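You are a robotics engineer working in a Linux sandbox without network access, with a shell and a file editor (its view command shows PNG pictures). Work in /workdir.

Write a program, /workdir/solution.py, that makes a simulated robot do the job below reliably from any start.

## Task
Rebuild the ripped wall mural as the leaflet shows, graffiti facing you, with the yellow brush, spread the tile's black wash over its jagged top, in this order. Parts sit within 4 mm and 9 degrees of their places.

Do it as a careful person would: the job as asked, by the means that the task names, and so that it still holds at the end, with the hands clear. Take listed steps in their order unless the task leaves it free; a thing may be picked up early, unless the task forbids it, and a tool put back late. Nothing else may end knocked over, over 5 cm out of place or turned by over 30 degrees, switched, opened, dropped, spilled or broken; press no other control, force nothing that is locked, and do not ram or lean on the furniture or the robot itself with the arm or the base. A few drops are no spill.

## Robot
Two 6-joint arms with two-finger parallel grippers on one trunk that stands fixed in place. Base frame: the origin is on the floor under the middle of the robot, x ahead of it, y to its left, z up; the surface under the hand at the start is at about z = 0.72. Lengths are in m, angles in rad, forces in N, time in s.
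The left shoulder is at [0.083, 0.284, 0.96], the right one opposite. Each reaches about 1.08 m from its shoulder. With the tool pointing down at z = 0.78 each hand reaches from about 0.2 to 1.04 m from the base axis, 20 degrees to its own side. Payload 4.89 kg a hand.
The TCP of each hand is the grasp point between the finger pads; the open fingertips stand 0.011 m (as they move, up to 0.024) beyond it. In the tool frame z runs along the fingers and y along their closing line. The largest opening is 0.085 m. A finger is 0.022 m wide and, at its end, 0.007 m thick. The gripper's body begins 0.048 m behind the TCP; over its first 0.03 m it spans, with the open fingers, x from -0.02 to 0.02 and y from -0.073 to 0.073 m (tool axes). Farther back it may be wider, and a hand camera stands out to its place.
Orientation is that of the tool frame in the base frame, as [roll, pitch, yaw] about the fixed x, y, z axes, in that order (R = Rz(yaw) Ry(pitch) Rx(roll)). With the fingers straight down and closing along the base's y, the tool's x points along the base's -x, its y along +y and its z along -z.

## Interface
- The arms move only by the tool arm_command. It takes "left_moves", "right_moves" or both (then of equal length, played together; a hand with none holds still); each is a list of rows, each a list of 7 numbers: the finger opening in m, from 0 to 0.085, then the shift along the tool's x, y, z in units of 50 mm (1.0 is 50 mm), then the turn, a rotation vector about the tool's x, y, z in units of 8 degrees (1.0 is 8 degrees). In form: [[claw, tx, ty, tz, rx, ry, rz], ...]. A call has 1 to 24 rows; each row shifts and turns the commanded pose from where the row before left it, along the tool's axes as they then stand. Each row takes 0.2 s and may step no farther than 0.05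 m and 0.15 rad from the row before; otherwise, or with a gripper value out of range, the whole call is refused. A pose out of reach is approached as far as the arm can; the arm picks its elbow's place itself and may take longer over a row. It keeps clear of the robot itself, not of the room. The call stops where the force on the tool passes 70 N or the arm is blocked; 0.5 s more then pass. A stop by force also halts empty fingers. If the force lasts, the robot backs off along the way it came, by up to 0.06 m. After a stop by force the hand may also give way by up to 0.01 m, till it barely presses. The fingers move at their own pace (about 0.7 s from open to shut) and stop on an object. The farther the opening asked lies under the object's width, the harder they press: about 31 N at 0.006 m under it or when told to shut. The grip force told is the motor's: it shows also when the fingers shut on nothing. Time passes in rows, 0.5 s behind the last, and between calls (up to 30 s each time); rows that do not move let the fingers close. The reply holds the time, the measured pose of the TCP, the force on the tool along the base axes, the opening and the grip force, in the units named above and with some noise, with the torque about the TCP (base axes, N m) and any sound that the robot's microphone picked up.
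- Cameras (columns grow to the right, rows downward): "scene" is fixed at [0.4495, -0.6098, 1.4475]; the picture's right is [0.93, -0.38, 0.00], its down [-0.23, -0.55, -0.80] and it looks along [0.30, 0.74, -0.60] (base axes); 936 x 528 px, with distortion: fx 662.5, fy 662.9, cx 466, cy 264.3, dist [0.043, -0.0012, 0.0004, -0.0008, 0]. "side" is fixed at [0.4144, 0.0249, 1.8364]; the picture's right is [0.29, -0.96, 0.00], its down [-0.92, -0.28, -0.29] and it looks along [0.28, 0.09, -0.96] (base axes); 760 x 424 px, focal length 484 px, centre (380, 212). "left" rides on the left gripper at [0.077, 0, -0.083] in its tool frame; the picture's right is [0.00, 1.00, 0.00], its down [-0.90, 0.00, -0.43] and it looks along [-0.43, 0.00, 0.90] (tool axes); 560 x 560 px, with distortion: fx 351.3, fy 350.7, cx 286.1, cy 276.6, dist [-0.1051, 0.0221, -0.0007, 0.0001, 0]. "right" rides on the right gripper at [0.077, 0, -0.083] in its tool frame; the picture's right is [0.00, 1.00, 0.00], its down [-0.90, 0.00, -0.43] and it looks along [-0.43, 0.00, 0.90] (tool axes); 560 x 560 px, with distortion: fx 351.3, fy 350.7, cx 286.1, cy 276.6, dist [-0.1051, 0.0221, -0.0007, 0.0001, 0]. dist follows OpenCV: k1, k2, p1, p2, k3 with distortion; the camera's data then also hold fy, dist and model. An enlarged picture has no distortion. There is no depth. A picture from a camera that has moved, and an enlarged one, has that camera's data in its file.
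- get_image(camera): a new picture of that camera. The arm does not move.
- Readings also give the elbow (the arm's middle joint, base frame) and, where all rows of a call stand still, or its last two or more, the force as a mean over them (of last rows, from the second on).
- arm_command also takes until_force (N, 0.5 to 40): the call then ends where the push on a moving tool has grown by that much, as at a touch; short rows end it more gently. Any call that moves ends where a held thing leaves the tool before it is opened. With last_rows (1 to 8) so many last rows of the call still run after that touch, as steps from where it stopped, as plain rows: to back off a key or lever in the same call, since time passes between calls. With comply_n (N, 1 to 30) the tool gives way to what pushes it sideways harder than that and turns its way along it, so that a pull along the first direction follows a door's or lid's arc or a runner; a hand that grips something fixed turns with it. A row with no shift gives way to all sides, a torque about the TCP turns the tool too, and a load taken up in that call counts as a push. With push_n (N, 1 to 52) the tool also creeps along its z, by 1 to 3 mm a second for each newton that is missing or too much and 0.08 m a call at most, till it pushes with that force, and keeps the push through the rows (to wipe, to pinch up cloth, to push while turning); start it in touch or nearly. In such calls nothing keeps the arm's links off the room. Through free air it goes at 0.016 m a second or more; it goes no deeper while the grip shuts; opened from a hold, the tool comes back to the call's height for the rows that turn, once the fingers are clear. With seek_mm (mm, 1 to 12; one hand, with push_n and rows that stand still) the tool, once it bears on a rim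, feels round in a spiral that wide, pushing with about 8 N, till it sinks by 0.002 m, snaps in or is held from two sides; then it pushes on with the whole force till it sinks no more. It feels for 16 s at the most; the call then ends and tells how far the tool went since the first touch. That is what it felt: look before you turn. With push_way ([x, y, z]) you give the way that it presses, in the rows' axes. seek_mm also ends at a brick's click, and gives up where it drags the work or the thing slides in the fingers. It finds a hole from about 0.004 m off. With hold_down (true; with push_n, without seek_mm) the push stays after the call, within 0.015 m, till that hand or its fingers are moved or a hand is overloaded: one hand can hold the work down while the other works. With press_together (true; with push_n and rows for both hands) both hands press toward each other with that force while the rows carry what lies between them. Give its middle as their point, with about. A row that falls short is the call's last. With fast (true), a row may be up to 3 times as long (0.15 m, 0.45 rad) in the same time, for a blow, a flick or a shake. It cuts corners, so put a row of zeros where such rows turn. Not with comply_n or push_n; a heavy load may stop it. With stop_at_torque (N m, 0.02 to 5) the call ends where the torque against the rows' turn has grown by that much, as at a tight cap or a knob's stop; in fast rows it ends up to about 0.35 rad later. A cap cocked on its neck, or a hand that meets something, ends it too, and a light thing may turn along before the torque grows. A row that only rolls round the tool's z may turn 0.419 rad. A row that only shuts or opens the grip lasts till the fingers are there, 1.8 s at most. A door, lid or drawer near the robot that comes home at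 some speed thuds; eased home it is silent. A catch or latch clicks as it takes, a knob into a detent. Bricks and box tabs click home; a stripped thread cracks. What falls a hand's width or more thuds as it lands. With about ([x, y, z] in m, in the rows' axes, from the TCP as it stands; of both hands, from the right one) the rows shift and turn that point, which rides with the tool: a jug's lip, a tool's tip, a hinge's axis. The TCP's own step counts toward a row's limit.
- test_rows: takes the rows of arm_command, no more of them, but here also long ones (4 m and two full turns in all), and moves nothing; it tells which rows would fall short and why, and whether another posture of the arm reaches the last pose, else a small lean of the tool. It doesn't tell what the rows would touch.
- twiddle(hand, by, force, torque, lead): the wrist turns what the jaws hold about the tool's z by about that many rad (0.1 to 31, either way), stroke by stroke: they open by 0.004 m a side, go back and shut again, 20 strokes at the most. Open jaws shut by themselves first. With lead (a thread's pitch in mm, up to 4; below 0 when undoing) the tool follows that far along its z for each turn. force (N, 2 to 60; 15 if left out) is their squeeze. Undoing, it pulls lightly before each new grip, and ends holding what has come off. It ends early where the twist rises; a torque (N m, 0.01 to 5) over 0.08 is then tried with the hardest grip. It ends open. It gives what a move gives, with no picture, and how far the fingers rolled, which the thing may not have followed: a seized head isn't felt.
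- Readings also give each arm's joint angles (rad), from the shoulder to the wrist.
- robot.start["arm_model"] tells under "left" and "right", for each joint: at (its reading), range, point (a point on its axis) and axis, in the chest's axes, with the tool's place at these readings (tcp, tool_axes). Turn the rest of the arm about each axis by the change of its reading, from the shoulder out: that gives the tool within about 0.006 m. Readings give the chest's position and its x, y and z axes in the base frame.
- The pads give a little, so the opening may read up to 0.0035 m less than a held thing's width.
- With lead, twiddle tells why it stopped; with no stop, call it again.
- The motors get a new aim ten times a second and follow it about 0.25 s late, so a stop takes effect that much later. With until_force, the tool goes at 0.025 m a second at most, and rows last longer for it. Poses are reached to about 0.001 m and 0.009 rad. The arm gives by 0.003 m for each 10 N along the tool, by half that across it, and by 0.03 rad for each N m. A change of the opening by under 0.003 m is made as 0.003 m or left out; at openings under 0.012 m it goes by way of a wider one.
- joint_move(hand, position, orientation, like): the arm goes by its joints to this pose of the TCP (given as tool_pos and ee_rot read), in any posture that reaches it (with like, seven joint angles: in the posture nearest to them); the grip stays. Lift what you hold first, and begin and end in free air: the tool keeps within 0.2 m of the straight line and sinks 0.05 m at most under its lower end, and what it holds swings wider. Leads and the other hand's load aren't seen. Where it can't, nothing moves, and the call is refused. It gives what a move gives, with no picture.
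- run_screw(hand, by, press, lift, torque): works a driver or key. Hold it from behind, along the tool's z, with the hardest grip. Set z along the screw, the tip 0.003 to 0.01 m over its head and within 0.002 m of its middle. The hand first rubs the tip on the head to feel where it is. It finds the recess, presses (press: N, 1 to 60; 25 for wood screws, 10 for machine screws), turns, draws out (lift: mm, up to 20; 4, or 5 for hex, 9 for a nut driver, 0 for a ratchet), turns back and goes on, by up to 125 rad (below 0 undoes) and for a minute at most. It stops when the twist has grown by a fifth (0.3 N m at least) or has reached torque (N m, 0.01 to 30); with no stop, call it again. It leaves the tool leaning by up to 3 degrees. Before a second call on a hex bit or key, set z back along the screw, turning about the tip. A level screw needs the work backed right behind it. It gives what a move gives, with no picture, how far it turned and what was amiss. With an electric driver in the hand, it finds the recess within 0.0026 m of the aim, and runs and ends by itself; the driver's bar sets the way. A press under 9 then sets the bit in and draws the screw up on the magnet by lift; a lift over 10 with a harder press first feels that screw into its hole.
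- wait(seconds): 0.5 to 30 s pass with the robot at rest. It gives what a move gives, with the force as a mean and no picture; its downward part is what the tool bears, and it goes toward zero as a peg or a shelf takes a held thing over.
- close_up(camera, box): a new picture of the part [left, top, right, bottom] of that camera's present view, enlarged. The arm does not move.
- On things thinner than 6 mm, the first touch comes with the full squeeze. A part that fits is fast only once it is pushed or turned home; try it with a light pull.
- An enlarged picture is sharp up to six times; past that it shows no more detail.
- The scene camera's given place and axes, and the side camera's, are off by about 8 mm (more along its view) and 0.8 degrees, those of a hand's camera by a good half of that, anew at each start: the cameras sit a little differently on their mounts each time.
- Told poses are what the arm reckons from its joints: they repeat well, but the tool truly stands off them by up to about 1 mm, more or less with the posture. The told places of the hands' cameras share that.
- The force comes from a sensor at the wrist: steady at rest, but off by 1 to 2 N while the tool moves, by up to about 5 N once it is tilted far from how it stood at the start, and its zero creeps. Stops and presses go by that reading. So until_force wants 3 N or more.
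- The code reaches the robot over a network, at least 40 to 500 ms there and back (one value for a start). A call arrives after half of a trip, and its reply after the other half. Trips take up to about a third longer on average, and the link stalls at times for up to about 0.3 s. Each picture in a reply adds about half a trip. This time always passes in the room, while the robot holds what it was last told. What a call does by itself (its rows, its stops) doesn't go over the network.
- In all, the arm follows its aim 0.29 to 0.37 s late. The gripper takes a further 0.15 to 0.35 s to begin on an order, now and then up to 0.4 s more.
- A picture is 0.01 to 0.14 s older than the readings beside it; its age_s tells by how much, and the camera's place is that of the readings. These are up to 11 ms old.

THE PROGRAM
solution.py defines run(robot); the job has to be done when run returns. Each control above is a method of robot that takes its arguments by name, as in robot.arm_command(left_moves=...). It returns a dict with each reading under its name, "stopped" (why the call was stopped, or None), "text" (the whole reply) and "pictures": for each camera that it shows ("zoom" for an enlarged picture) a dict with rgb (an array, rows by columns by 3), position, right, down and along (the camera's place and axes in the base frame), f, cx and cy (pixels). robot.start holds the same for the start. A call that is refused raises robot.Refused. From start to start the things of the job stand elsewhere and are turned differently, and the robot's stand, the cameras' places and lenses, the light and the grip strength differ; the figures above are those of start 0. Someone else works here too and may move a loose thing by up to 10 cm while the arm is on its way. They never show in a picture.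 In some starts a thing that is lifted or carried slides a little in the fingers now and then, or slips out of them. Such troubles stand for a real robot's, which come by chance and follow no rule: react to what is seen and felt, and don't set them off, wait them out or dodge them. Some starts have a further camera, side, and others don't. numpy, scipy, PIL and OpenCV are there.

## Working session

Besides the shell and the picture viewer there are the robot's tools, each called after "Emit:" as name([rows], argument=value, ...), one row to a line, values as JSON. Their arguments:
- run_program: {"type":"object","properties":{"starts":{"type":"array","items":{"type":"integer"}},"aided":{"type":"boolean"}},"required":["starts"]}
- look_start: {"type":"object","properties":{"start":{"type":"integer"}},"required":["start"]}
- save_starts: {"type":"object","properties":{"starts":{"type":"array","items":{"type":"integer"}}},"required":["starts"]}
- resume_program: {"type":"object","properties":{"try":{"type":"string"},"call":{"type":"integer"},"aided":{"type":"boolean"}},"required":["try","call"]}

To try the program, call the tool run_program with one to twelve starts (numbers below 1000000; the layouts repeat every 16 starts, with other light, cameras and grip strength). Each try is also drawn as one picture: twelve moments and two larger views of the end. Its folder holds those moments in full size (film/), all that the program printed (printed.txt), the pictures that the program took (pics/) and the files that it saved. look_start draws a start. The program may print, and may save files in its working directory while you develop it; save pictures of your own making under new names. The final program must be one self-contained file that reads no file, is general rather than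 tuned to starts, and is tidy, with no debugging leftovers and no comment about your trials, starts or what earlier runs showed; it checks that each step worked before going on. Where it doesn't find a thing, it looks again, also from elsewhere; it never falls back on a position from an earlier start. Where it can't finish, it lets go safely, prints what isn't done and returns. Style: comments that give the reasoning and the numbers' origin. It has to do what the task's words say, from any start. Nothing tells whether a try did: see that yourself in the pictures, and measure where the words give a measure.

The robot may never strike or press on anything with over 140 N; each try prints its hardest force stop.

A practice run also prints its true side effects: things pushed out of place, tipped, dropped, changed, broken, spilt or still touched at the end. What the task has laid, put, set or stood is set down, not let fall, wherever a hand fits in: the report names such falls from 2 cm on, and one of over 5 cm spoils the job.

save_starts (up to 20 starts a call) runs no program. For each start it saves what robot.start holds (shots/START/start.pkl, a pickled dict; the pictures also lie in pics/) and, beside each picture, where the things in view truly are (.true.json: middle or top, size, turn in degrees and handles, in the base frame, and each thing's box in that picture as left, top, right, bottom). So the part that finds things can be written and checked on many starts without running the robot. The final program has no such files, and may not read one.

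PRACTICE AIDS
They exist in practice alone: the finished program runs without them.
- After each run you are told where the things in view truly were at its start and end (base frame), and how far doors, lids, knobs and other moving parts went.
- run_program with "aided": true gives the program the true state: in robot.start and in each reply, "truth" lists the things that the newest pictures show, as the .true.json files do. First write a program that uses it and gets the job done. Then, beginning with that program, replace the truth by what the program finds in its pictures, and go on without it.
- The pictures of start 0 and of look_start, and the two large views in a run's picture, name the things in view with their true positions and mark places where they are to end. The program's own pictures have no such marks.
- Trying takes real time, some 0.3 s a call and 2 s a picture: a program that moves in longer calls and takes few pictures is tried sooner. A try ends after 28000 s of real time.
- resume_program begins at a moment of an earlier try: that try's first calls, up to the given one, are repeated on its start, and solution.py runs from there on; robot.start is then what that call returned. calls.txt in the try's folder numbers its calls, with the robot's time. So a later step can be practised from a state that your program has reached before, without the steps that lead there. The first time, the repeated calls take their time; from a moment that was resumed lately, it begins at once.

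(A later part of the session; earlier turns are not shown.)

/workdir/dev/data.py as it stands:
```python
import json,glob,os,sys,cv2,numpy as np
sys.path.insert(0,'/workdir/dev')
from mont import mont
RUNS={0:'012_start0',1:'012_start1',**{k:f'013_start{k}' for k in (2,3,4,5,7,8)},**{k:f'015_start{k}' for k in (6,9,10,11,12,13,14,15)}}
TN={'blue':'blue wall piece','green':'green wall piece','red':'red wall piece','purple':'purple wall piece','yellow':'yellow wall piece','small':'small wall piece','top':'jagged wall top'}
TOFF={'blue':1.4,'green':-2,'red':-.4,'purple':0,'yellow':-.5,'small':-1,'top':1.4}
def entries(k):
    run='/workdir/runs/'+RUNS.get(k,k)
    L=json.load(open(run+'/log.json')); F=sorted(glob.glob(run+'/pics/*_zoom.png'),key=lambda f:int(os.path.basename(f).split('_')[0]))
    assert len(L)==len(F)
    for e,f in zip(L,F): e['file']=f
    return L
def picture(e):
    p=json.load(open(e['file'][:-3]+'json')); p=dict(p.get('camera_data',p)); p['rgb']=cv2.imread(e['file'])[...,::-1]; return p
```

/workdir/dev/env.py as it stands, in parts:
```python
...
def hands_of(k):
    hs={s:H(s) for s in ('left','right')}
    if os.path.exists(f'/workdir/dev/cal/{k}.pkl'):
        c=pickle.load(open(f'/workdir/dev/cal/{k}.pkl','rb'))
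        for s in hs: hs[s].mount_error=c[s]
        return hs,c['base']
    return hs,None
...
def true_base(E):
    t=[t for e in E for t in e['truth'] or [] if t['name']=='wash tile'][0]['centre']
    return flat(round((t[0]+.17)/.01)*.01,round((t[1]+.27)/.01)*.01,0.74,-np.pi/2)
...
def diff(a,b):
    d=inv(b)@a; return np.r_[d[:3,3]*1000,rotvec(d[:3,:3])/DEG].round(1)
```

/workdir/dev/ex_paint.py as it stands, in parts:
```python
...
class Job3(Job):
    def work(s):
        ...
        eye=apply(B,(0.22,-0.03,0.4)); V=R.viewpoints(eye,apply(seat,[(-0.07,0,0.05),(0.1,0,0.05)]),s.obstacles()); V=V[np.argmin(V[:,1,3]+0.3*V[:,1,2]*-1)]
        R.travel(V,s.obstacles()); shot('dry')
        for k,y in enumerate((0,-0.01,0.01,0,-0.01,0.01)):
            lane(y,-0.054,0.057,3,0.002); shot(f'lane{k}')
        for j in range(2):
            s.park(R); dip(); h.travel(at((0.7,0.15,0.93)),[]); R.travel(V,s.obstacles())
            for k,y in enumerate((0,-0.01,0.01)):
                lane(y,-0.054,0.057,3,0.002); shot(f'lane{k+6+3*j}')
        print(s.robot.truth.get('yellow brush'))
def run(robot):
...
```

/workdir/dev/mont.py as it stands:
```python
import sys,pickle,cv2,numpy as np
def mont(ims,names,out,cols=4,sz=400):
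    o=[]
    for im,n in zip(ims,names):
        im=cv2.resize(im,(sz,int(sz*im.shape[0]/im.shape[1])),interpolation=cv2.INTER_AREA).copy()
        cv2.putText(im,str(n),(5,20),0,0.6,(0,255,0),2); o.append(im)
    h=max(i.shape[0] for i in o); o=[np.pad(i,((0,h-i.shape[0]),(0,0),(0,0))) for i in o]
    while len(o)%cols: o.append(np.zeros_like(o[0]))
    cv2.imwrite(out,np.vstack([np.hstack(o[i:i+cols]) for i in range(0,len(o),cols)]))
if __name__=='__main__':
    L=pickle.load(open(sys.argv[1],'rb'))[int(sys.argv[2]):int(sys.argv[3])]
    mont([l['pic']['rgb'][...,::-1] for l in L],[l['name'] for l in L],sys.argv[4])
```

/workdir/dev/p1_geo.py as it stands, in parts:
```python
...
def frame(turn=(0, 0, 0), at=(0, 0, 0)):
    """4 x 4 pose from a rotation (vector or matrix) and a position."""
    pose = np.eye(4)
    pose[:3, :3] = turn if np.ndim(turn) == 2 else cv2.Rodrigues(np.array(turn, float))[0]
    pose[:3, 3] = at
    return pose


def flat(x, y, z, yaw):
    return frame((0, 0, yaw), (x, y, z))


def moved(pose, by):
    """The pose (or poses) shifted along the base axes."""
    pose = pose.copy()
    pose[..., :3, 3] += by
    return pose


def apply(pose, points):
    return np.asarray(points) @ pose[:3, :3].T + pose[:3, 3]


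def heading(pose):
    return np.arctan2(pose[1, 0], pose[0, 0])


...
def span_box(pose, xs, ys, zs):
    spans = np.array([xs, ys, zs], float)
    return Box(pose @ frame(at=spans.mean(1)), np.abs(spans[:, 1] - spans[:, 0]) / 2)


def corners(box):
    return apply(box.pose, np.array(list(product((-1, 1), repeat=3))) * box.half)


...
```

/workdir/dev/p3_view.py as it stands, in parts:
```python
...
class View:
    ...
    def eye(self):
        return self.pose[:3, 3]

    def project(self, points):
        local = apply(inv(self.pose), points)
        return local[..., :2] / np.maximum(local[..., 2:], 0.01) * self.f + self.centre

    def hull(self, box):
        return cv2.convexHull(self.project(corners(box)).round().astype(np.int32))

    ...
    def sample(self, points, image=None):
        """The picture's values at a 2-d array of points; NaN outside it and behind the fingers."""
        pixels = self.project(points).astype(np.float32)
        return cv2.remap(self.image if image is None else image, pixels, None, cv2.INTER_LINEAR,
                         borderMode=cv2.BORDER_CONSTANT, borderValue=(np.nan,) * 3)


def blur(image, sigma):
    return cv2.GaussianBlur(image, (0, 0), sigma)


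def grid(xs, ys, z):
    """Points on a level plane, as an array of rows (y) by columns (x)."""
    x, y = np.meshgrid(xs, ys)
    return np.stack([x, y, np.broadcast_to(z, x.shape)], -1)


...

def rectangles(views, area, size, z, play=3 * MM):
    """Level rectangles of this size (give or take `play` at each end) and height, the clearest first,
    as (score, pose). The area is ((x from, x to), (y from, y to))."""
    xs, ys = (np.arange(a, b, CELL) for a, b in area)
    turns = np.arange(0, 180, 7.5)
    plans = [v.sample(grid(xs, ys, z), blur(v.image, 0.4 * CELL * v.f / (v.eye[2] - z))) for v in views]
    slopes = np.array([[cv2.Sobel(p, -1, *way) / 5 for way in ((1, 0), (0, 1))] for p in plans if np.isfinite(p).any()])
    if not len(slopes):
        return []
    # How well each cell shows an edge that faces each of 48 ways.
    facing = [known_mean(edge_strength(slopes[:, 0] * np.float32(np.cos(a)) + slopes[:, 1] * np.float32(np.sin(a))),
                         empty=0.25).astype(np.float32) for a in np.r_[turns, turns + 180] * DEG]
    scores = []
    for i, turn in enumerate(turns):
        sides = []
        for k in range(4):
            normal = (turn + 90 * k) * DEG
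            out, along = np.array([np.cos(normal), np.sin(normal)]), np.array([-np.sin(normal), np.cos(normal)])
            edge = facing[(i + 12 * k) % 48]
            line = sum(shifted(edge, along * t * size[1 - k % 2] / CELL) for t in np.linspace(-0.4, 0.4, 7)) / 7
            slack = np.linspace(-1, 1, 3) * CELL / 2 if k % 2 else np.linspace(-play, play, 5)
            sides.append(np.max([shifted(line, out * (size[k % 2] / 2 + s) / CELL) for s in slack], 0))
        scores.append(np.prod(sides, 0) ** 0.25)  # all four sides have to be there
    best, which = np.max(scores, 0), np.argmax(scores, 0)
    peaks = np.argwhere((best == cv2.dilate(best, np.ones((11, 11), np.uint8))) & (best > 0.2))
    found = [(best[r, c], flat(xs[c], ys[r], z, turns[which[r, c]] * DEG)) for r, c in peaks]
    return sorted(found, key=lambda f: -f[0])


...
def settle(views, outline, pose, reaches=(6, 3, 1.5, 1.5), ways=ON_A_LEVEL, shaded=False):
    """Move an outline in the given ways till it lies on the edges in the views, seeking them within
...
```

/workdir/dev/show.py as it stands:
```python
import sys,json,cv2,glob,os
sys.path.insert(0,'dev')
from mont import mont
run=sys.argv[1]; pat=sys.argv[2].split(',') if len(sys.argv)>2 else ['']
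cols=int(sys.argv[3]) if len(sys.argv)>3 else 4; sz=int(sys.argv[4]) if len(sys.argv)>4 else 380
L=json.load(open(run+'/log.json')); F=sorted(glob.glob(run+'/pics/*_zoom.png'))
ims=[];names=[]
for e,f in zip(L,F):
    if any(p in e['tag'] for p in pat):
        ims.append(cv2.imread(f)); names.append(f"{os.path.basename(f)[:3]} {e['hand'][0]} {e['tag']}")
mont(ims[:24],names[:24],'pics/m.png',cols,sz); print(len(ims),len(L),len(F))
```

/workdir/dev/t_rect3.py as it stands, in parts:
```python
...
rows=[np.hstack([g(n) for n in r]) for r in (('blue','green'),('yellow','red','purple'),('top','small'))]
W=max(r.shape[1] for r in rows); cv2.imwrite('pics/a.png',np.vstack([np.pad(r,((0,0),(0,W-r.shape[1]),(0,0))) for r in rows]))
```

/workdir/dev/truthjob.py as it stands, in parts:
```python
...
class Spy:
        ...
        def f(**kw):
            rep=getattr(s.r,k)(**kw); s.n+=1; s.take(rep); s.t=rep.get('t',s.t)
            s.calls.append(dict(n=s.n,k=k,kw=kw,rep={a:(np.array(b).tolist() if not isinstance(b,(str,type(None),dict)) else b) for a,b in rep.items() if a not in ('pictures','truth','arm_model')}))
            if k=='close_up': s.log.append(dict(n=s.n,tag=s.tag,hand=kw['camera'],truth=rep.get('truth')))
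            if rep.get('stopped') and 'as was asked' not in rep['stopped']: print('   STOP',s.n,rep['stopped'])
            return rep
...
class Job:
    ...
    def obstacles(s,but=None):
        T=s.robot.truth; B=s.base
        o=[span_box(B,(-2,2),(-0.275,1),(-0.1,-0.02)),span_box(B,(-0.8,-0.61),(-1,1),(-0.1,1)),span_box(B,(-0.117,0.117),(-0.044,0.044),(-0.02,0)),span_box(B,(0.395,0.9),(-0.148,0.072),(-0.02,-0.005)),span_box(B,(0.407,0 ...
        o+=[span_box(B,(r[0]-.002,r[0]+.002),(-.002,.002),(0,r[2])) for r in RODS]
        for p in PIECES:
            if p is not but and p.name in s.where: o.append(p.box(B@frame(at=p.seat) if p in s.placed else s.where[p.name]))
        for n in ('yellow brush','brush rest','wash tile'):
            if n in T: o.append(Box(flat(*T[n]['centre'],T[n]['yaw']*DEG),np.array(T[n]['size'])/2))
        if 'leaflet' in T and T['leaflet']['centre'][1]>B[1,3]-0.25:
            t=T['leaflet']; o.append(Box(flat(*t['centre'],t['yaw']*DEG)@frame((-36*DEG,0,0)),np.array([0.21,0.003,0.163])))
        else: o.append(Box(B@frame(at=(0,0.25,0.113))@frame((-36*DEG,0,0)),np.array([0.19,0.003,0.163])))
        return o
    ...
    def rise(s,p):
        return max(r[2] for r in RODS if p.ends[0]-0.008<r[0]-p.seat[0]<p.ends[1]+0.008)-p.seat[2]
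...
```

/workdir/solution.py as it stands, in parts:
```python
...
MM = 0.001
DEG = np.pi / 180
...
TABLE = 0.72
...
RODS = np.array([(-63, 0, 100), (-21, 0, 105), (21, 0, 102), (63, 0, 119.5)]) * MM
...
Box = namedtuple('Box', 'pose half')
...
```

View /workdir/pics/m.png

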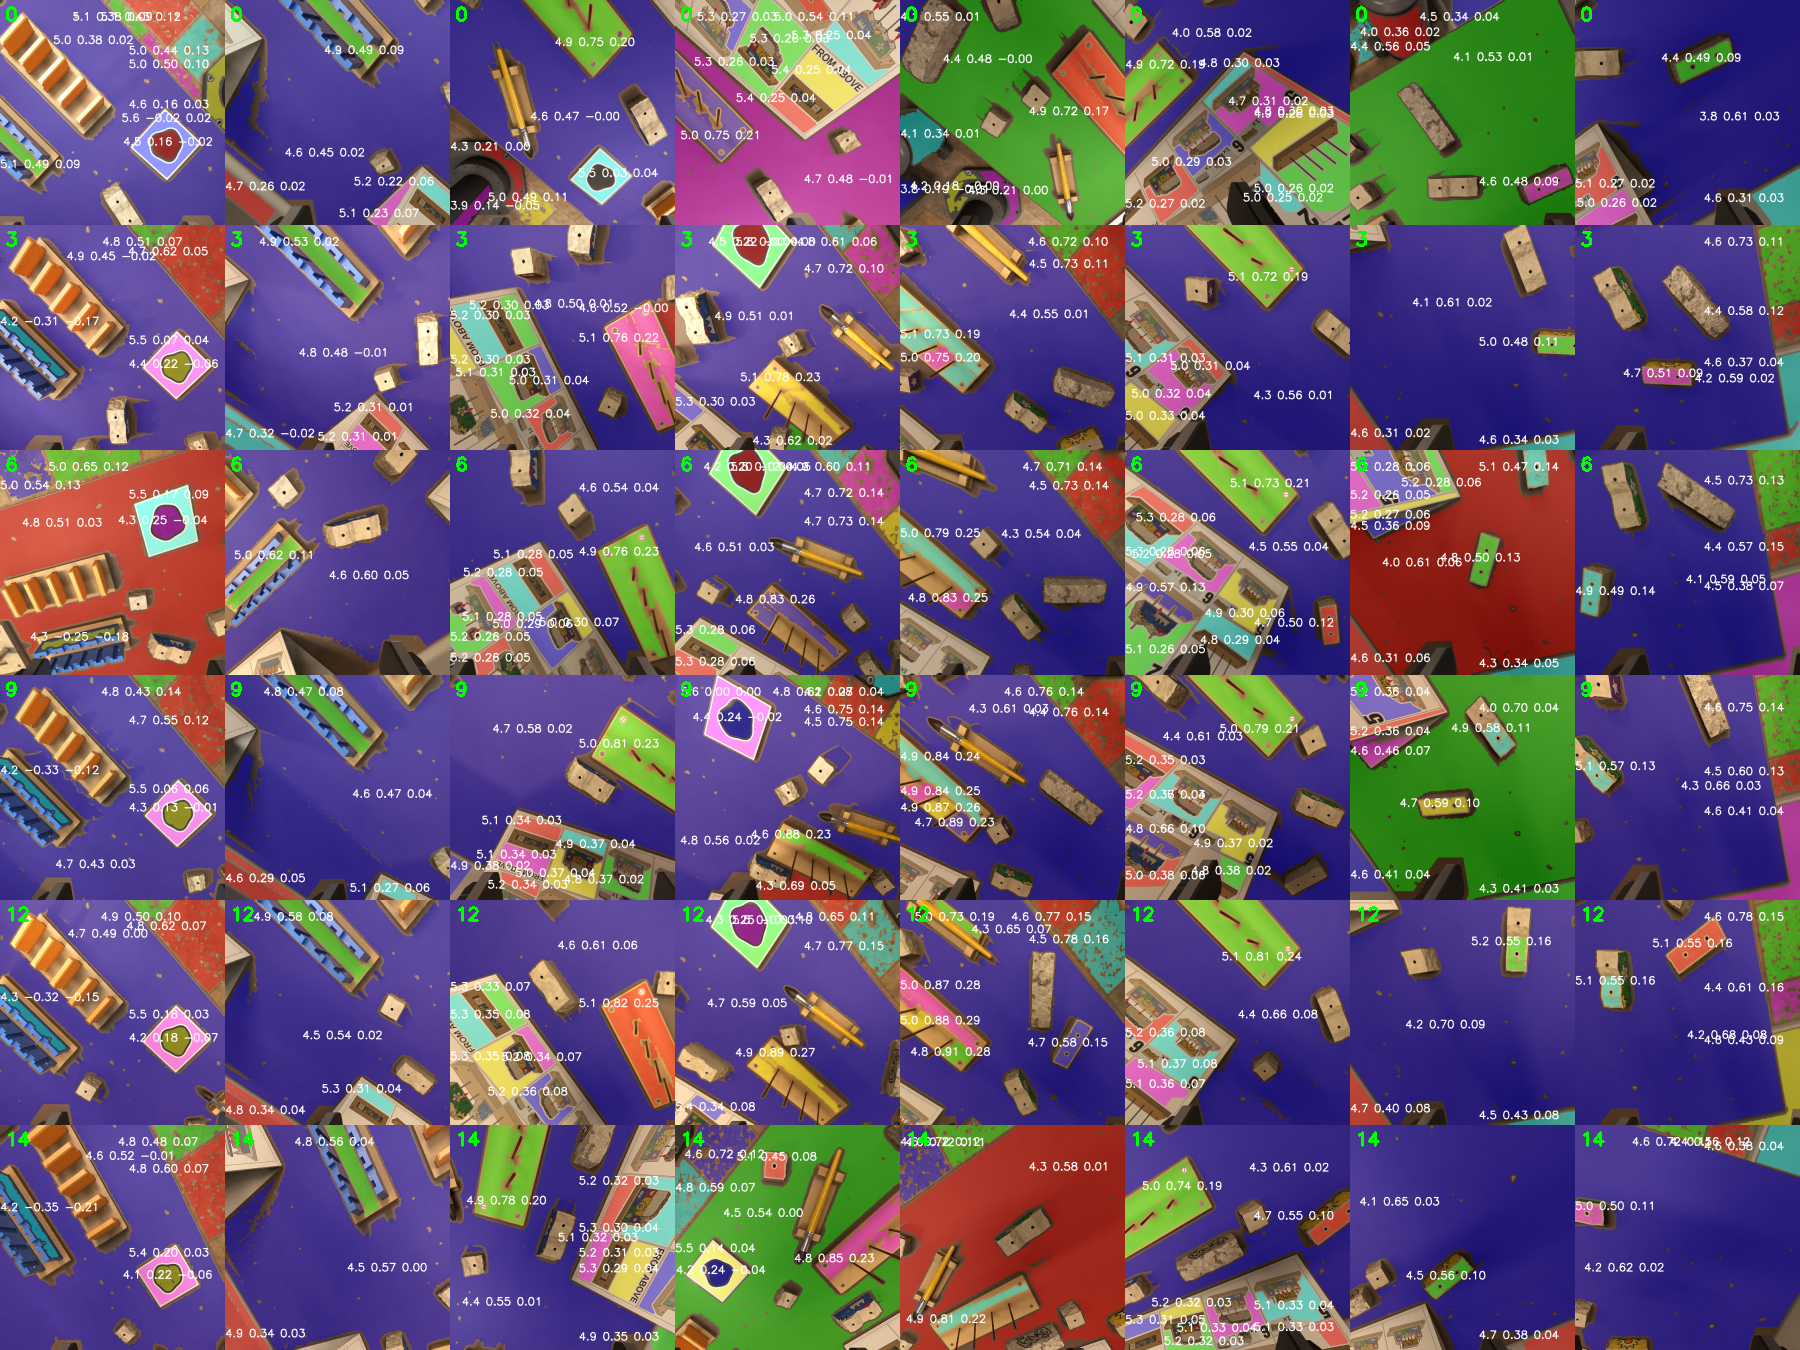

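```bash
cd /workdir && cat > dev/p5_find.py <<'EOF'


# ---------------------------------------------------------------- finding things

def guesses(views, piece, rests, area):
    """Poses in which the piece might stand or lie in the area, as (fit, pose), the best first."""
    found = []
    for rest in rests:
        outline = piece.outline(rest[2, :3])
        points = apply(rest, outline.points)
        size, middle = np.ptp(points, axis=0)[:2], (points.min(0) + points.max(0)) / 2 * (1, 1, 0)
        for _, spot in rectangles(views, area, size, TABLE + points[:, 2].mean())[:7]:
            for turn in np.arange(0, 360, 90 if np.ptp(size) < 8 * MM else 180) * DEG:
                pose, fit = settle(views, outline, flat(*spot[:2, 3], TABLE, heading(spot) + turn) @ moved(rest, -middle))
                found.append((fit, pose))
    return sorted((f for f in found if f[0] > 0.45), key=lambda f: -f[0])


def bare_table(view):
    """Mask of the picture's bare table: its largest smooth patch, as every thing has an edge all round.
    Table and soft shadows change by under 0.01 a millimetre."""
    scale = view.f / (view.eye[2] - TABLE) * MM
    soft = blur(view.image, scale)
    slope = sum((cv2.Sobel(soft, -1, *way) * scale / 8) ** 2 @ np.float32([1, 0.5, 0.5]) for way in ((1, 0), (0, 1)))
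    smooth = cv2.morphologyEx(np.uint8(slope < 0.02 ** 2), cv2.MORPH_OPEN, np.ones((5, 5), np.uint8))
    _, labels, stats, _ = cv2.connectedComponentsWithStats(smooth, connectivity=4)
    largest = np.uint8(labels == 1 + np.argmax(np.r_[stats[1:, cv2.CC_STAT_AREA], 0]))
    # Growing it by 3 mm gives back the rims that the blur took, and closes over crumbs.
    return cv2.dilate(largest, cv2.getStructuringElement(cv2.MORPH_ELLIPSE, (2 * round(3 * scale) + 1,) * 2))


def clutter(views, known, base):
    """Boxes for all that hides the table and is not one of the known boxes.

    A point is free if some camera sees bare table through it. What is left counts up to a height of 75 mm;
    but behind the plate it may be a leaflet, which leans back by 36 degrees and is 0.33 m long."""
    cell = 0.01
    xs, ys = np.arange(0.45, base[0, 3] + 0.36, cell), base[1, 3] + np.arange(-0.65, 0.65, cell)
    levels = np.arange(5, 70, 12) * MM
    bare, hidden, seen = (np.zeros((len(levels), len(ys), len(xs)), bool) for _ in range(3))
    for view in views:
        covered = np.zeros(view.image.shape[:2], np.uint8)
        for box in known:
            cv2.fillConvexPoly(covered, view.hull(Box(box.pose, box.half + 6 * MM)), 1)
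        masks = np.float32(np.dstack([bare_table(view), covered, view.image[..., 0]]))
        for i, level in enumerate(levels):
            table, cover, brightness = view.sample(grid(xs, ys, TABLE + level), masks).transpose(2, 0, 1)
            bare[i] |= table > 0.5
            seen[i] |= np.isfinite(brightness)
            hidden[i] |= np.isfinite(brightness) & (cover < 0.5)
    taken = ~bare & (hidden | ~seen)
    taken[0] = cv2.morphologyEx(np.uint8(taken[0]), cv2.MORPH_OPEN, np.ones((2, 2), np.uint8), anchor=(0, 0))
    height = np.r_[0, levels + 10 * MM][np.cumprod(taken, 0).sum(0)]
    # The table stands in a corner: where it ends on the left, or was last seen, a wall may rise.
    left = ys[bare[0].sum(1) > 5].max(initial=base[1, 3] + 0.3)
    front = xs[bare[0].sum(0) > 25].min(initial=base[0, 3] - 0.2)
    boxes = [span_box(np.eye(4), (0, 2), (left, left + 0.2), (0, 2))]
    height[:, xs < front + 0.02] = 0  # the floor, seen past the table's edge
    for y, strip in zip(ys[ys < left], height):
        changes = np.flatnonzero(np.diff(np.r_[0, strip > 0, 0]))
        across = y - cell / 2, y + cell / 2
        for a, b in changes.reshape(-1, 2):
            boxes.append(span_box(np.eye(4), (xs[a] - cell / 2, xs[b - 1] + cell / 2), across,
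                                  (TABLE, TABLE + strip[a:b].max())))
            if b == len(xs):
                foot = frame((0, 36 * DEG, 0), (max(xs[a], base[0, 3] + 0.05), 0, TABLE))
                boxes.append(span_box(foot, (0, 0.1), across, (0, 0.33)))
    return boxes, front
EOF
sed -i 's/def rectangles(views, area, size, z, play=3 \* MM)/def rectangles(views, area, size, z, play=2 * MM)/' dev/p3_view.py
cat > dev/t_clutter.py <<'EOF'
from env import *
ims=[];names=[]
for k in map(int,sys.argv[1:]):
    E=entries(k); hs,base=hands_of(k); t0=time.time()
    V=[view(e,hs) for e in E if e['tag'] in ('survey',)]
    T={}
    for v in V:
        for t in v.e['truth']: T[t['name']]=t
    known=[span_box(base,(-0.117,0.117),(-0.044,0.044),(-0.02,0))]+[span_box(base,(r[0]-.002,r[0]+.002),(-.002,.002),(0,r[2])) for r in RODS]
    known+=[Box(flat(*t['centre'],t['yaw']*DEG),np.array(t['size'])/2) for n,t in T.items() if n in TN.values() or n in('yellow brush','brush rest','wash tile')]
    t0=time.time(); B,front=clutter(V,known,base); print(k,len(B),'front %.3f'%(front-base[0,3]),'left %.3f'%(B[0].pose[1,3]-0.1-base[1,3]),'t %.1f'%(time.time()-t0))
    xs=np.arange(1.25,0.45,-0.002); ys=base[1,3]+np.arange(0.68,-0.68,-0.002); X,Y=np.meshgrid(xs,ys,indexing='ij'); P=np.stack([X,Y,X*0+TABLE],-1)
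    im=np.nan_to_num(np.nanmedian([v.sample(P,picture(v.e)['rgb'].astype(np.float32)) for v in V],0))[...,::-1].astype(np.uint8).copy()
    px=lambda p:np.c_[(ys[0]-p[:,1])/0.002,(xs[0]-p[:,0])/0.002].round().astype(np.int32)
    o=im.copy()
    for b in sorted(B,key=lambda b:b.half[2]):
        c=corners(b); h=c[:,2].max()-TABLE
        cv2.fillConvexPoly(o,cv2.convexHull(px(c)),(255,0,0) if h>0.1 else (0,int(255-h*3000),255))
    im=cv2.addWeighted(im,0.6,o,0.4,0)
    for b in known: cv2.polylines(im,[cv2.convexHull(px(corners(b)))],True,(0,255,0),1)
    if 'leaflet' in T:
        t=T['leaflet']; cv2.polylines(im,[cv2.convexHull(px(corners(Box(flat(*t['centre'],t['yaw']*DEG),np.array(t['size'])/2))))],True,(255,255,255),1)
    ims.append(im); names.append(k)
mont(ims,names,'pics/m.png',3,600)
EOF
python3 -W ignore dev/t_clutter.py 0 1 3 5 6 7 9 10 11 12 13 14
```

```text
0 196 front -0.260 left 0.620 t 0.1
1 196 front -0.260 left 0.610 t 0.1
3 209 front -0.260 left 0.620 t 0.1
5 243 front -0.259 left 0.620 t 0.1
6 224 front -0.269 left 0.610 t 0.1
7 205 front -0.260 left 0.620 t 0.1
9 211 front -0.260 left 0.620 t 0.1
10 218 front -0.260 left 0.620 t 0.1
11 246 front -0.269 left 0.610 t 0.1
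12 209 front -0.260 left 0.620 t 0.1
13 197 front -0.261 left 0.620 t 0.1
14 200 front -0.261 left 0.610 t 0.1
```

View /workdir/pics/m.png

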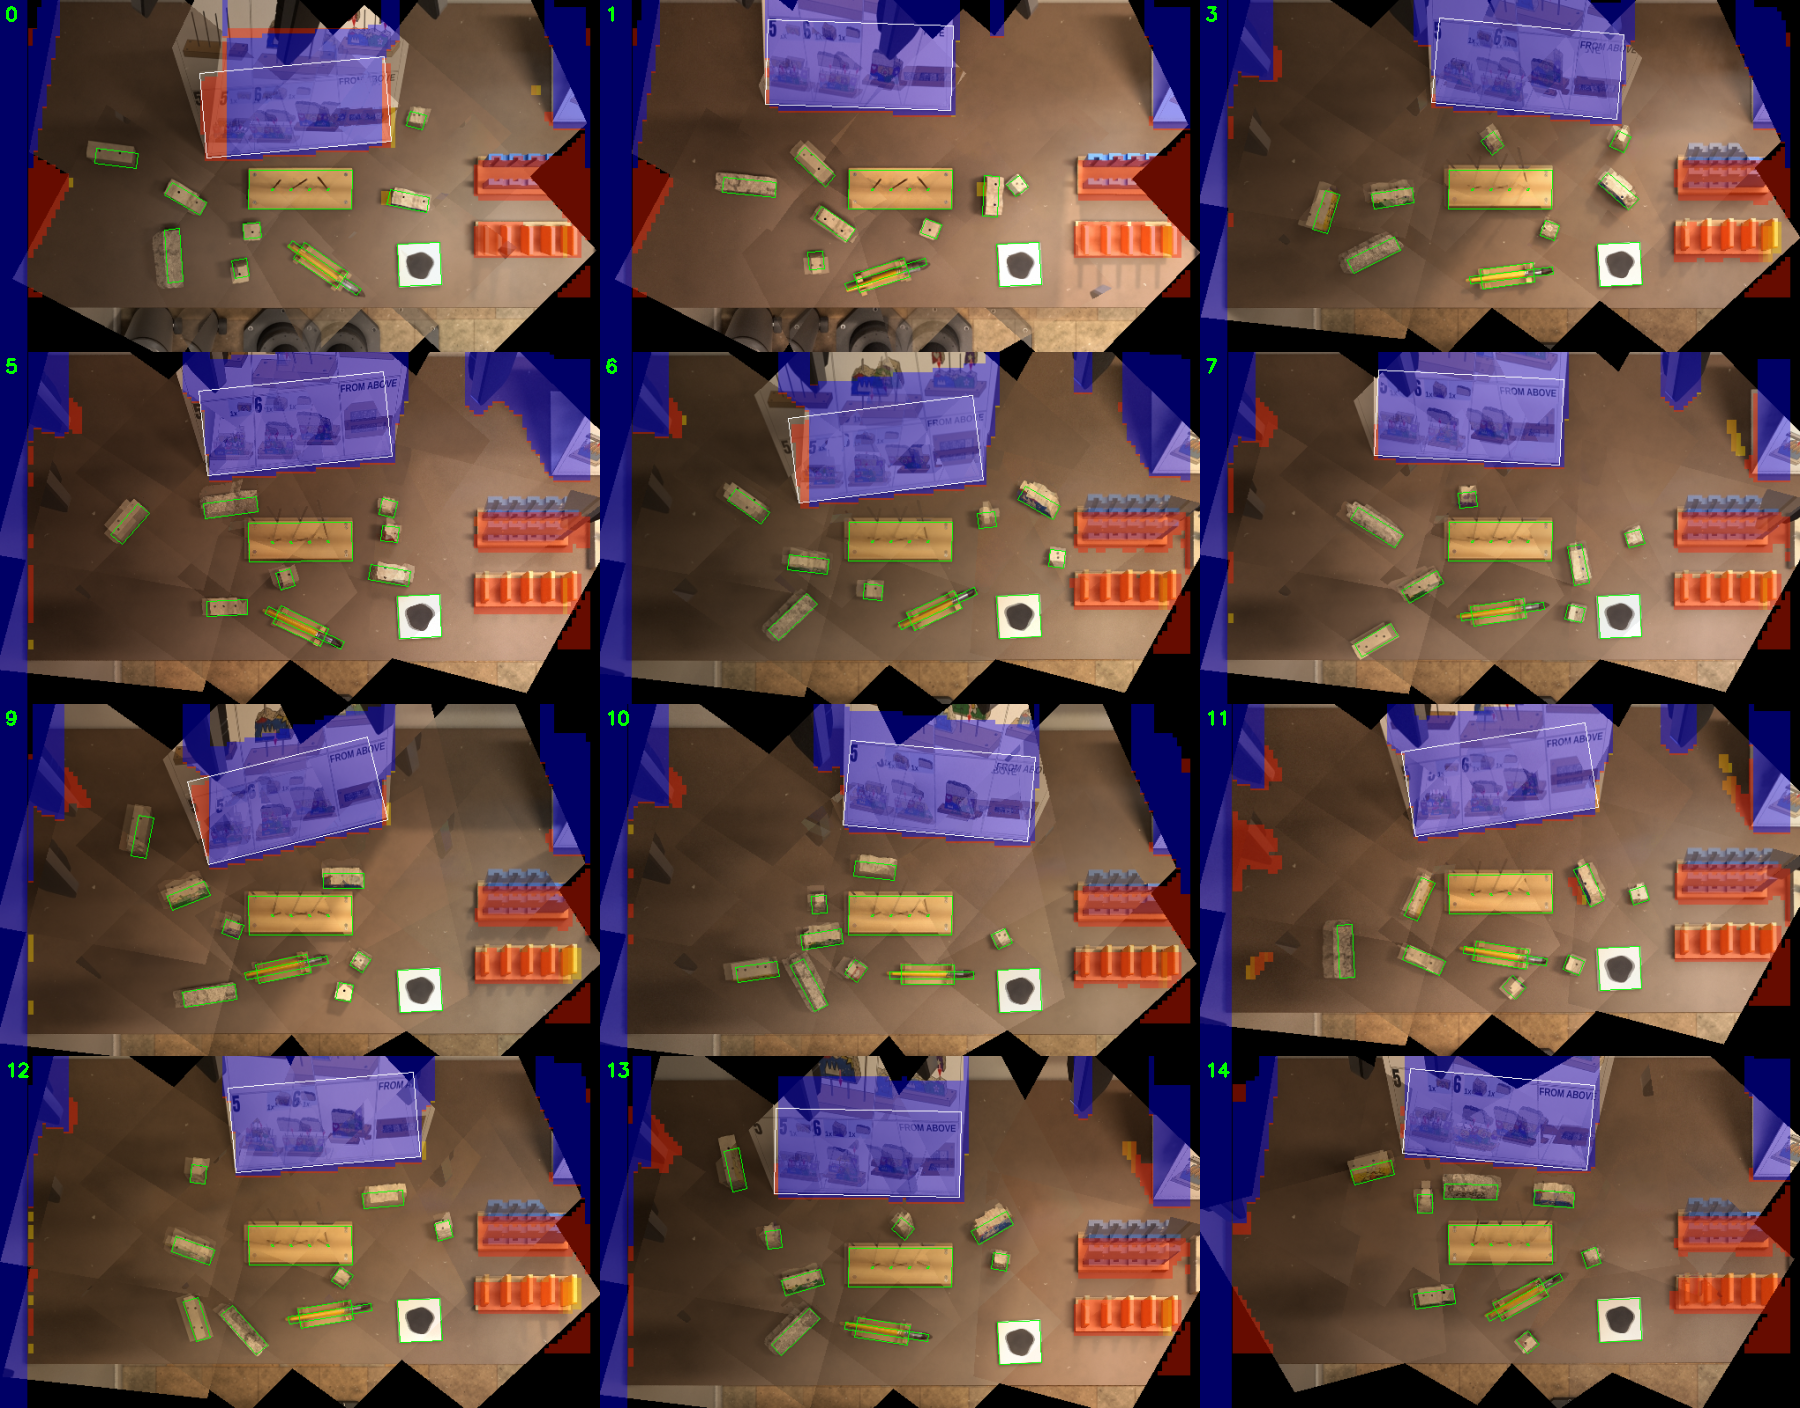

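```bash
cd /workdir && python3 dev/show.py runs/017_start0 brush,dip,dry,lane5 5 340; cp pics/m.png pics/m0.png; cat > dev/t_brush0.py <<'EOF'
from env import *
S=6; L=[]; ims=[]
for k in range(16):
    E=entries(k); hs,base=hands_of(k)
    e=[e for e in E if e['tag']=='yellow brush'][0]; T={t['name']:t for t in e['truth']}; t=T['yellow brush']; q=flat(*t['centre'],t['yaw']*DEG); r=T['brush rest']
    v=view(e,hs); P=apply(q,grid(np.arange(-110,110,1/S)*MM,np.arange(35,-35,-1/S)*MM,0))
    im=cv2.remap(picture(e)['rgb'],v.project(P).astype(np.float32),None,cv2.INTER_CUBIC)[...,::-1].astype(np.float32); L.append(im)
    at=lambda x,y:v.sample(apply(q,grid(np.arange(x-2,x+2,.5)*MM,np.arange(y-2,y+2,.5)*MM,0))).mean((0,1)).round(2)
    print(k,t['size'],t['yaw'],r['size'],r['yaw'],diff(flat(*r['centre'],r['yaw']*DEG),q)[:3],'handle',at(0,0),at(-70,0),'wood',at(-10,15),'bristle',at(80,0),'table',at(80,25))
im=np.median(L,0).astype(np.uint8).copy()
for x in range(-100,101,10): cv2.line(im,((x+110)*S,0),((x+110)*S,15),(255,255,0)); cv2.putText(im,str(x),((x+110)*S-12,30),0,0.45,(255,255,255)); cv2.drawMarker(im,((x+110)*S,35*S),(255,0,0),0,6)
cv2.imwrite('pics/a.png',np.vstack([im,L[3].astype(np.uint8)]))
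EOF
python3 dev/t_brush0.py
```

```text
11 22 22Traceback (most recent call last):
  File "/workdir/dev/t_brush0.py", line 5, in <module>
    e=[e for e in E if e['tag']=='yellow brush'][0]; T={t['name']:t for t in e['truth']}; t=T['yellow brush']; q=flat(*t['centre'],t['yaw']*DEG); r=T['brush rest']
      ~~~~~~~~~~~~~~~~~~~~~~~~~~~~~~~~~~~~~~~~~~^^^
IndexError: list index out of range
```

View /workdir/pics/m0.png

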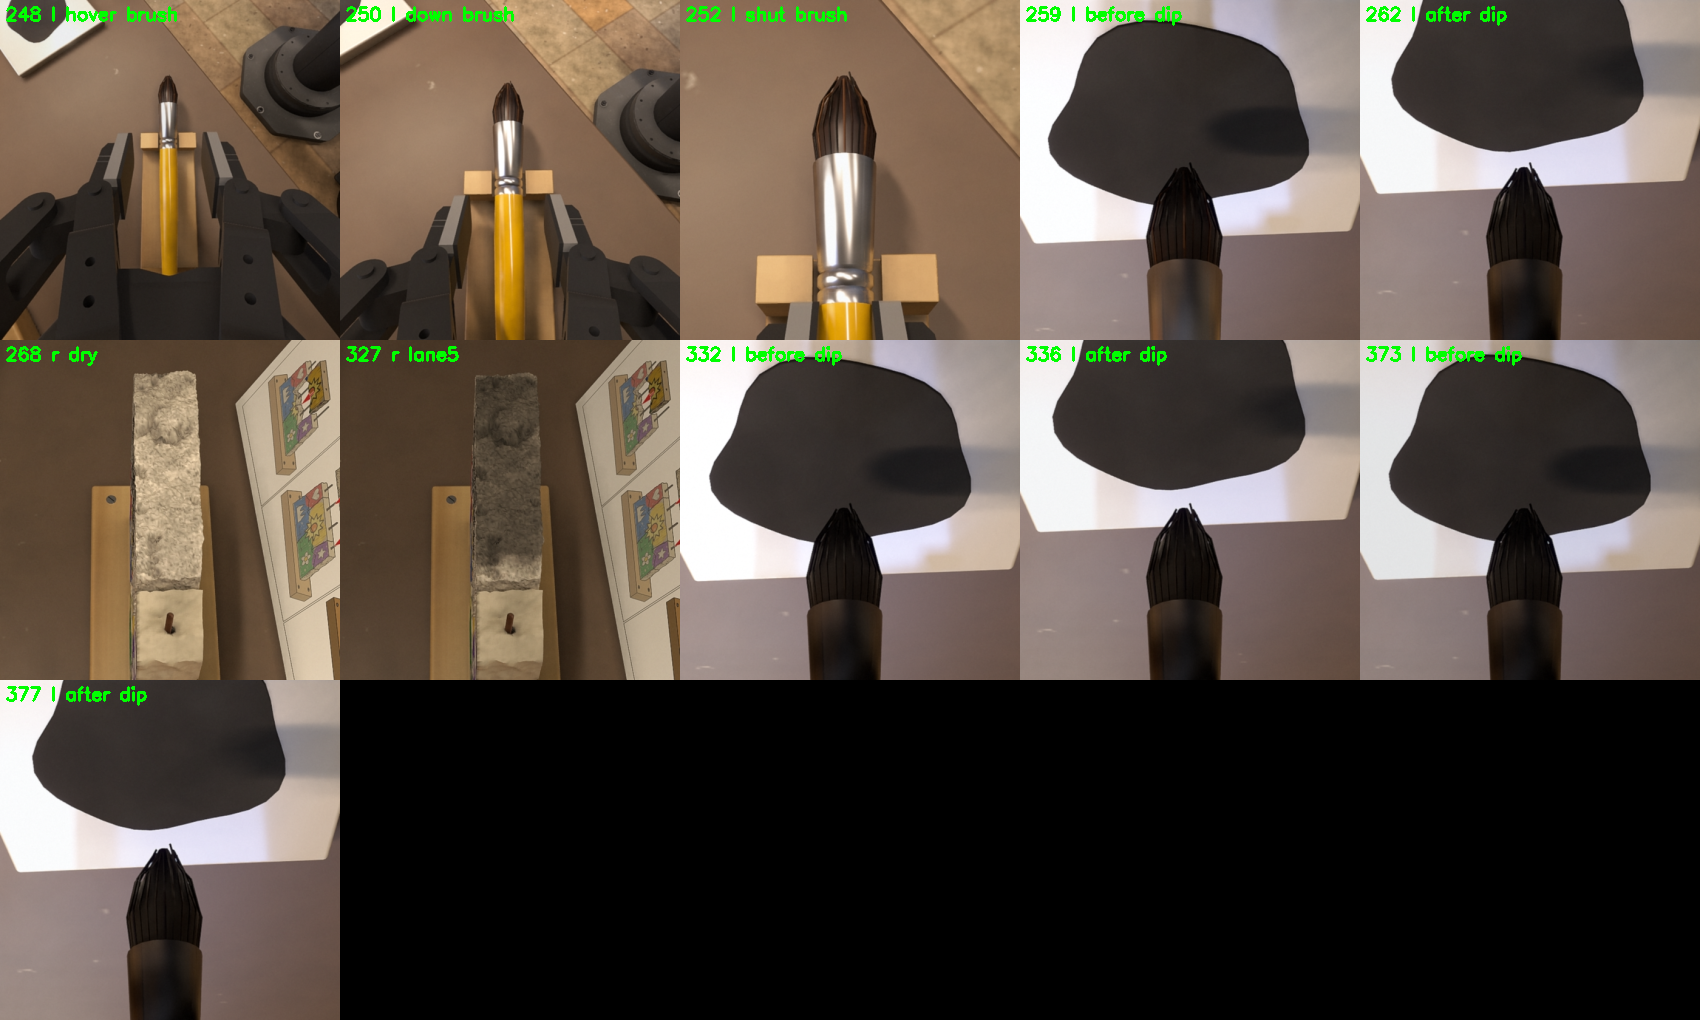

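View /workdir/pics/a.png

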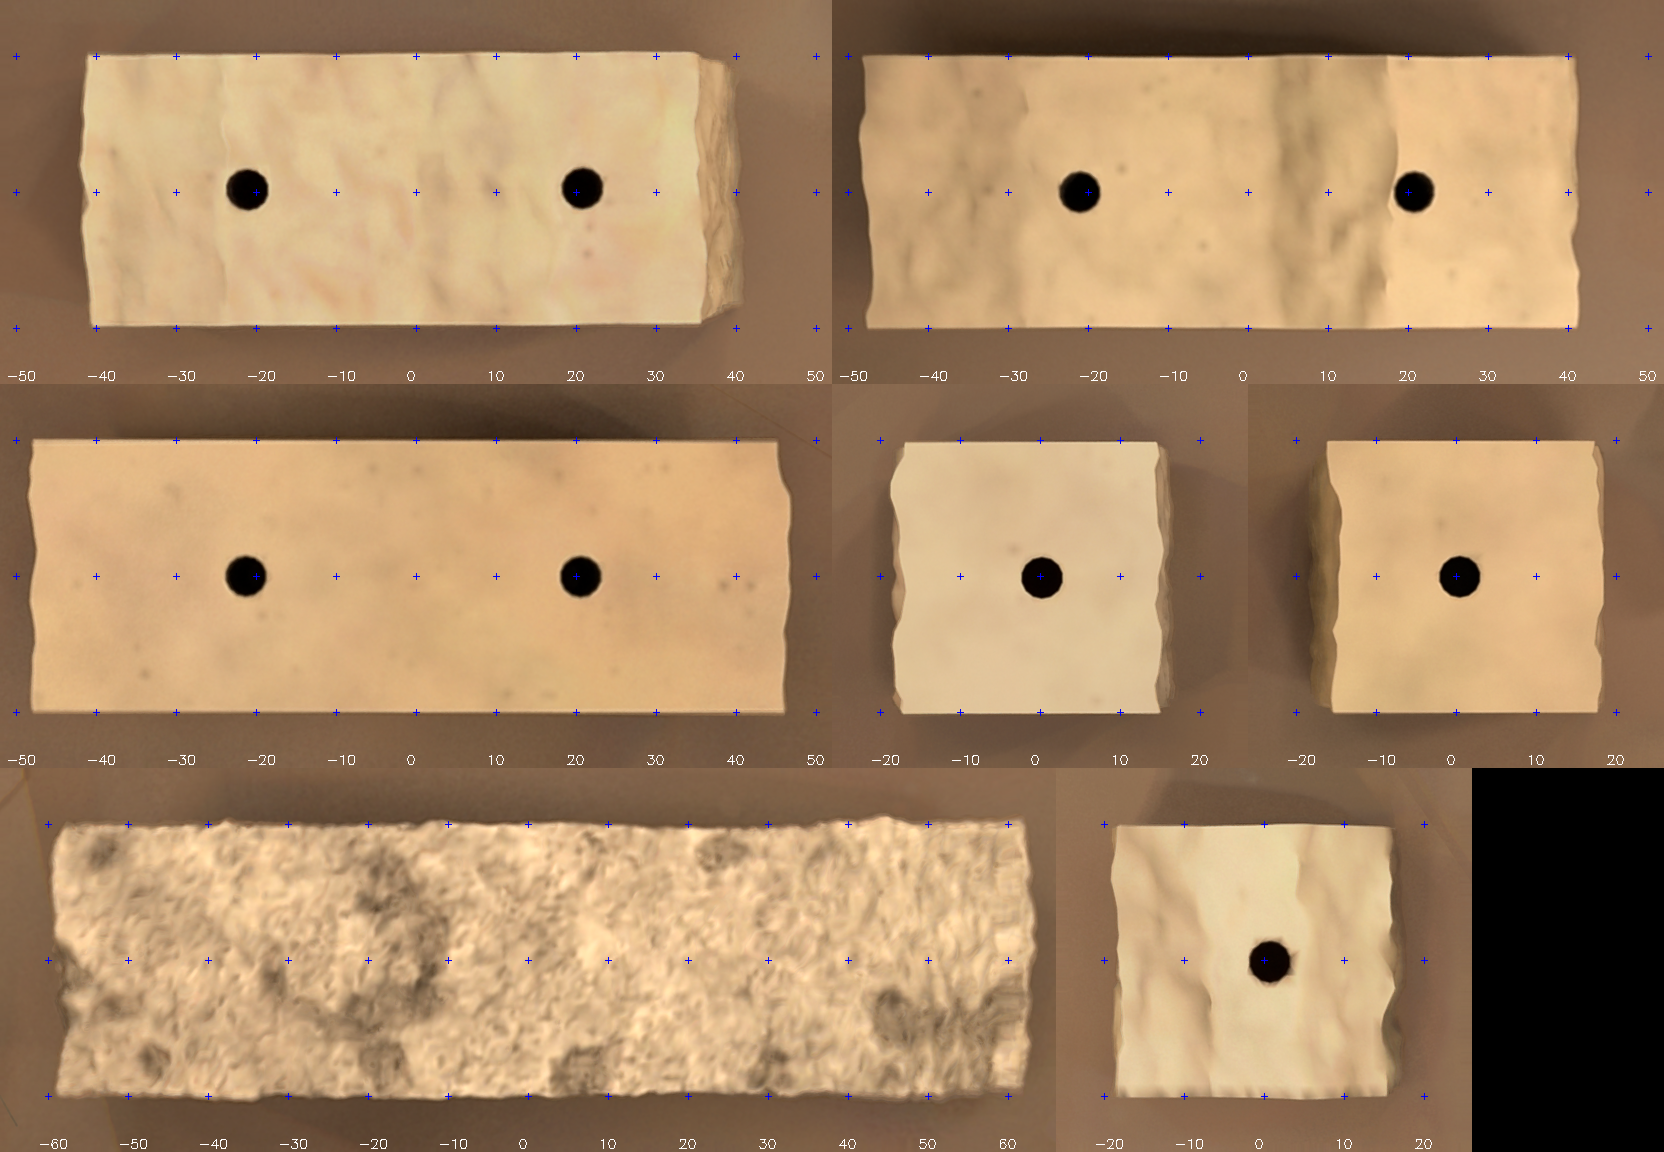

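```bash
cd /workdir && sed -i 's/range(16)/range(2,16)/' dev/t_brush0.py && python3 dev/t_brush0.py
```

```text
2 [0.19, 0.016, 0.016] -53.0 [0.12, 0.044, 0.024] -53.0 [ -9.2  -0.6 -12. ] handle [4.72 1.63 1.03] [4.6  1.85 1.2 ] wood [4.53 0.73 0.13] bristle [ 4.44  0.33 -0.06] table [4.79 0.48 0.03]
3 [0.19, 0.016, 0.016] -83.0 [0.12, 0.044, 0.024] -83.0 [ -9.1   0.1 -12. ] handle [5.14 1.05 0.69] [5.01 1.41 0.94] wood [5.03 0.81 0.2 ] bristle [ 4.52  0.39 -0.06] table [4.85 0.51 0.02]
4 [0.19, 0.016, 0.016] -120.0 [0.12, 0.044, 0.024] -120.0 [ -8.9  -0.5 -12. ] handle [4.68 1.72 1.1 ] [4.38 2.68 2.  ] wood [4.79 0.76 0.18] bristle [ 4.43  0.36 -0.01] table [4.76 0.44 0.01]
5 [0.19, 0.016, 0.016] -115.0 [0.12, 0.044, 0.024] -115.0 [ -9.8  -0.2 -12. ] handle [4.64 1.9  1.21] [4.24 2.72 1.93] wood [4.68 0.84 0.13] bristle [ 4.42  0.44 -0.09] table [ 4.75  0.51 -0.04]
6 [0.19, 0.016, 0.016] -65.0 [0.12, 0.044, 0.024] -65.0 [ -9.4  -1.2 -12. ] handle [4.7  1.89 1.31] [4.67 1.86 1.27] wood [4.84 0.72 0.18] bristle [ 4.31  0.19 -0.11] table [4.67 0.5  0.03]
7 [0.19, 0.016, 0.016] -82.0 [0.12, 0.044, 0.024] -82.0 [-10.2  -0.6 -12. ] handle [5.01 1.29 0.8 ] [4.57 2.15 1.46] wood [4.94 0.71 0.14] bristle [ 4.48  0.32 -0.08] table [ 4.87  0.45 -0.  ]
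8 [0.19, 0.016, 0.016] -76.0 [0.12, 0.044, 0.024] -76.0 [ -9.2   0.2 -12. ] handle [4.73 1.66 1.03] [4.57 1.98 1.29] wood [4.71 0.78 0.15] bristle [ 4.42  0.31 -0.07] table [ 4.63  0.49 -0.01]
9 [0.19, 0.016, 0.016] -78.0 [0.12, 0.044, 0.024] -78.0 [ -9.2  -0.1 -12. ] handle [4.28 2.06 1.29] [4.11 2.23 1.44] wood [4.26 0.85 0.18] bristle [ 4.19  0.47 -0.06] table [4.55 0.56 0.02]
10 [0.19, 0.016, 0.016] -90.0 [0.12, 0.044, 0.024] -90.0 [-10.   0. -12.] handle [5.06 1.27 0.84] [4.84 1.88 1.31] wood [5.05 0.72 0.17] bristle [ 4.6   0.32 -0.05] table [4.91 0.46 0.02]
11 [0.19, 0.016, 0.016] -99.0 [0.12, 0.044, 0.024] -99.0 [-10.2   0.4 -12. ] handle [4.94 1.6  1.07] [4.59 2.51 1.82] wood [5.02 0.75 0.14] bristle [ 4.62  0.34 -0.07] table [ 4.92  0.48 -0.  ]
12 [0.19, 0.016, 0.016] -81.0 [0.12, 0.044, 0.024] -81.0 [-10.    0.6 -12. ] handle [4.49 1.92 1.2 ] [4.54 1.84 1.12] wood [4.48 0.86 0.2 ] bristle [ 4.3   0.34 -0.03] table [4.61 0.52 0.05]
13 [0.19, 0.016, 0.016] -99.0 [0.12, 0.044, 0.024] -99.0 [-10.   -0.6 -12. ] handle [4.92 1.45 0.9 ] [4.34 2.78 2.08] wood [4.87 0.76 0.18] bristle [ 4.46  0.38 -0.01] table [4.77 0.49 0.02]
14 [0.19, 0.016, 0.016] -61.0 [0.12, 0.044, 0.024] -61.0 [-10.3  -0.  -12. ] handle [4.65 1.6  0.95] [4.74 1.6  0.96] wood [4.53 0.77 0.12] bristle [ 4.16  0.39 -0.05] table [4.37 0.51 0.  ]
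15 [0.19, 0.016, 0.016] -93.0 [0.12, 0.044, 0.024] -93.0 [-10.    0.5 -12. ] handle [5.11 1.01 0.59] [4.77 1.91 1.33] wood [5.03 0.68 0.14] bristle [ 4.29  0.34 -0.1 ] table [ 4.89  0.4  -0.01]
```

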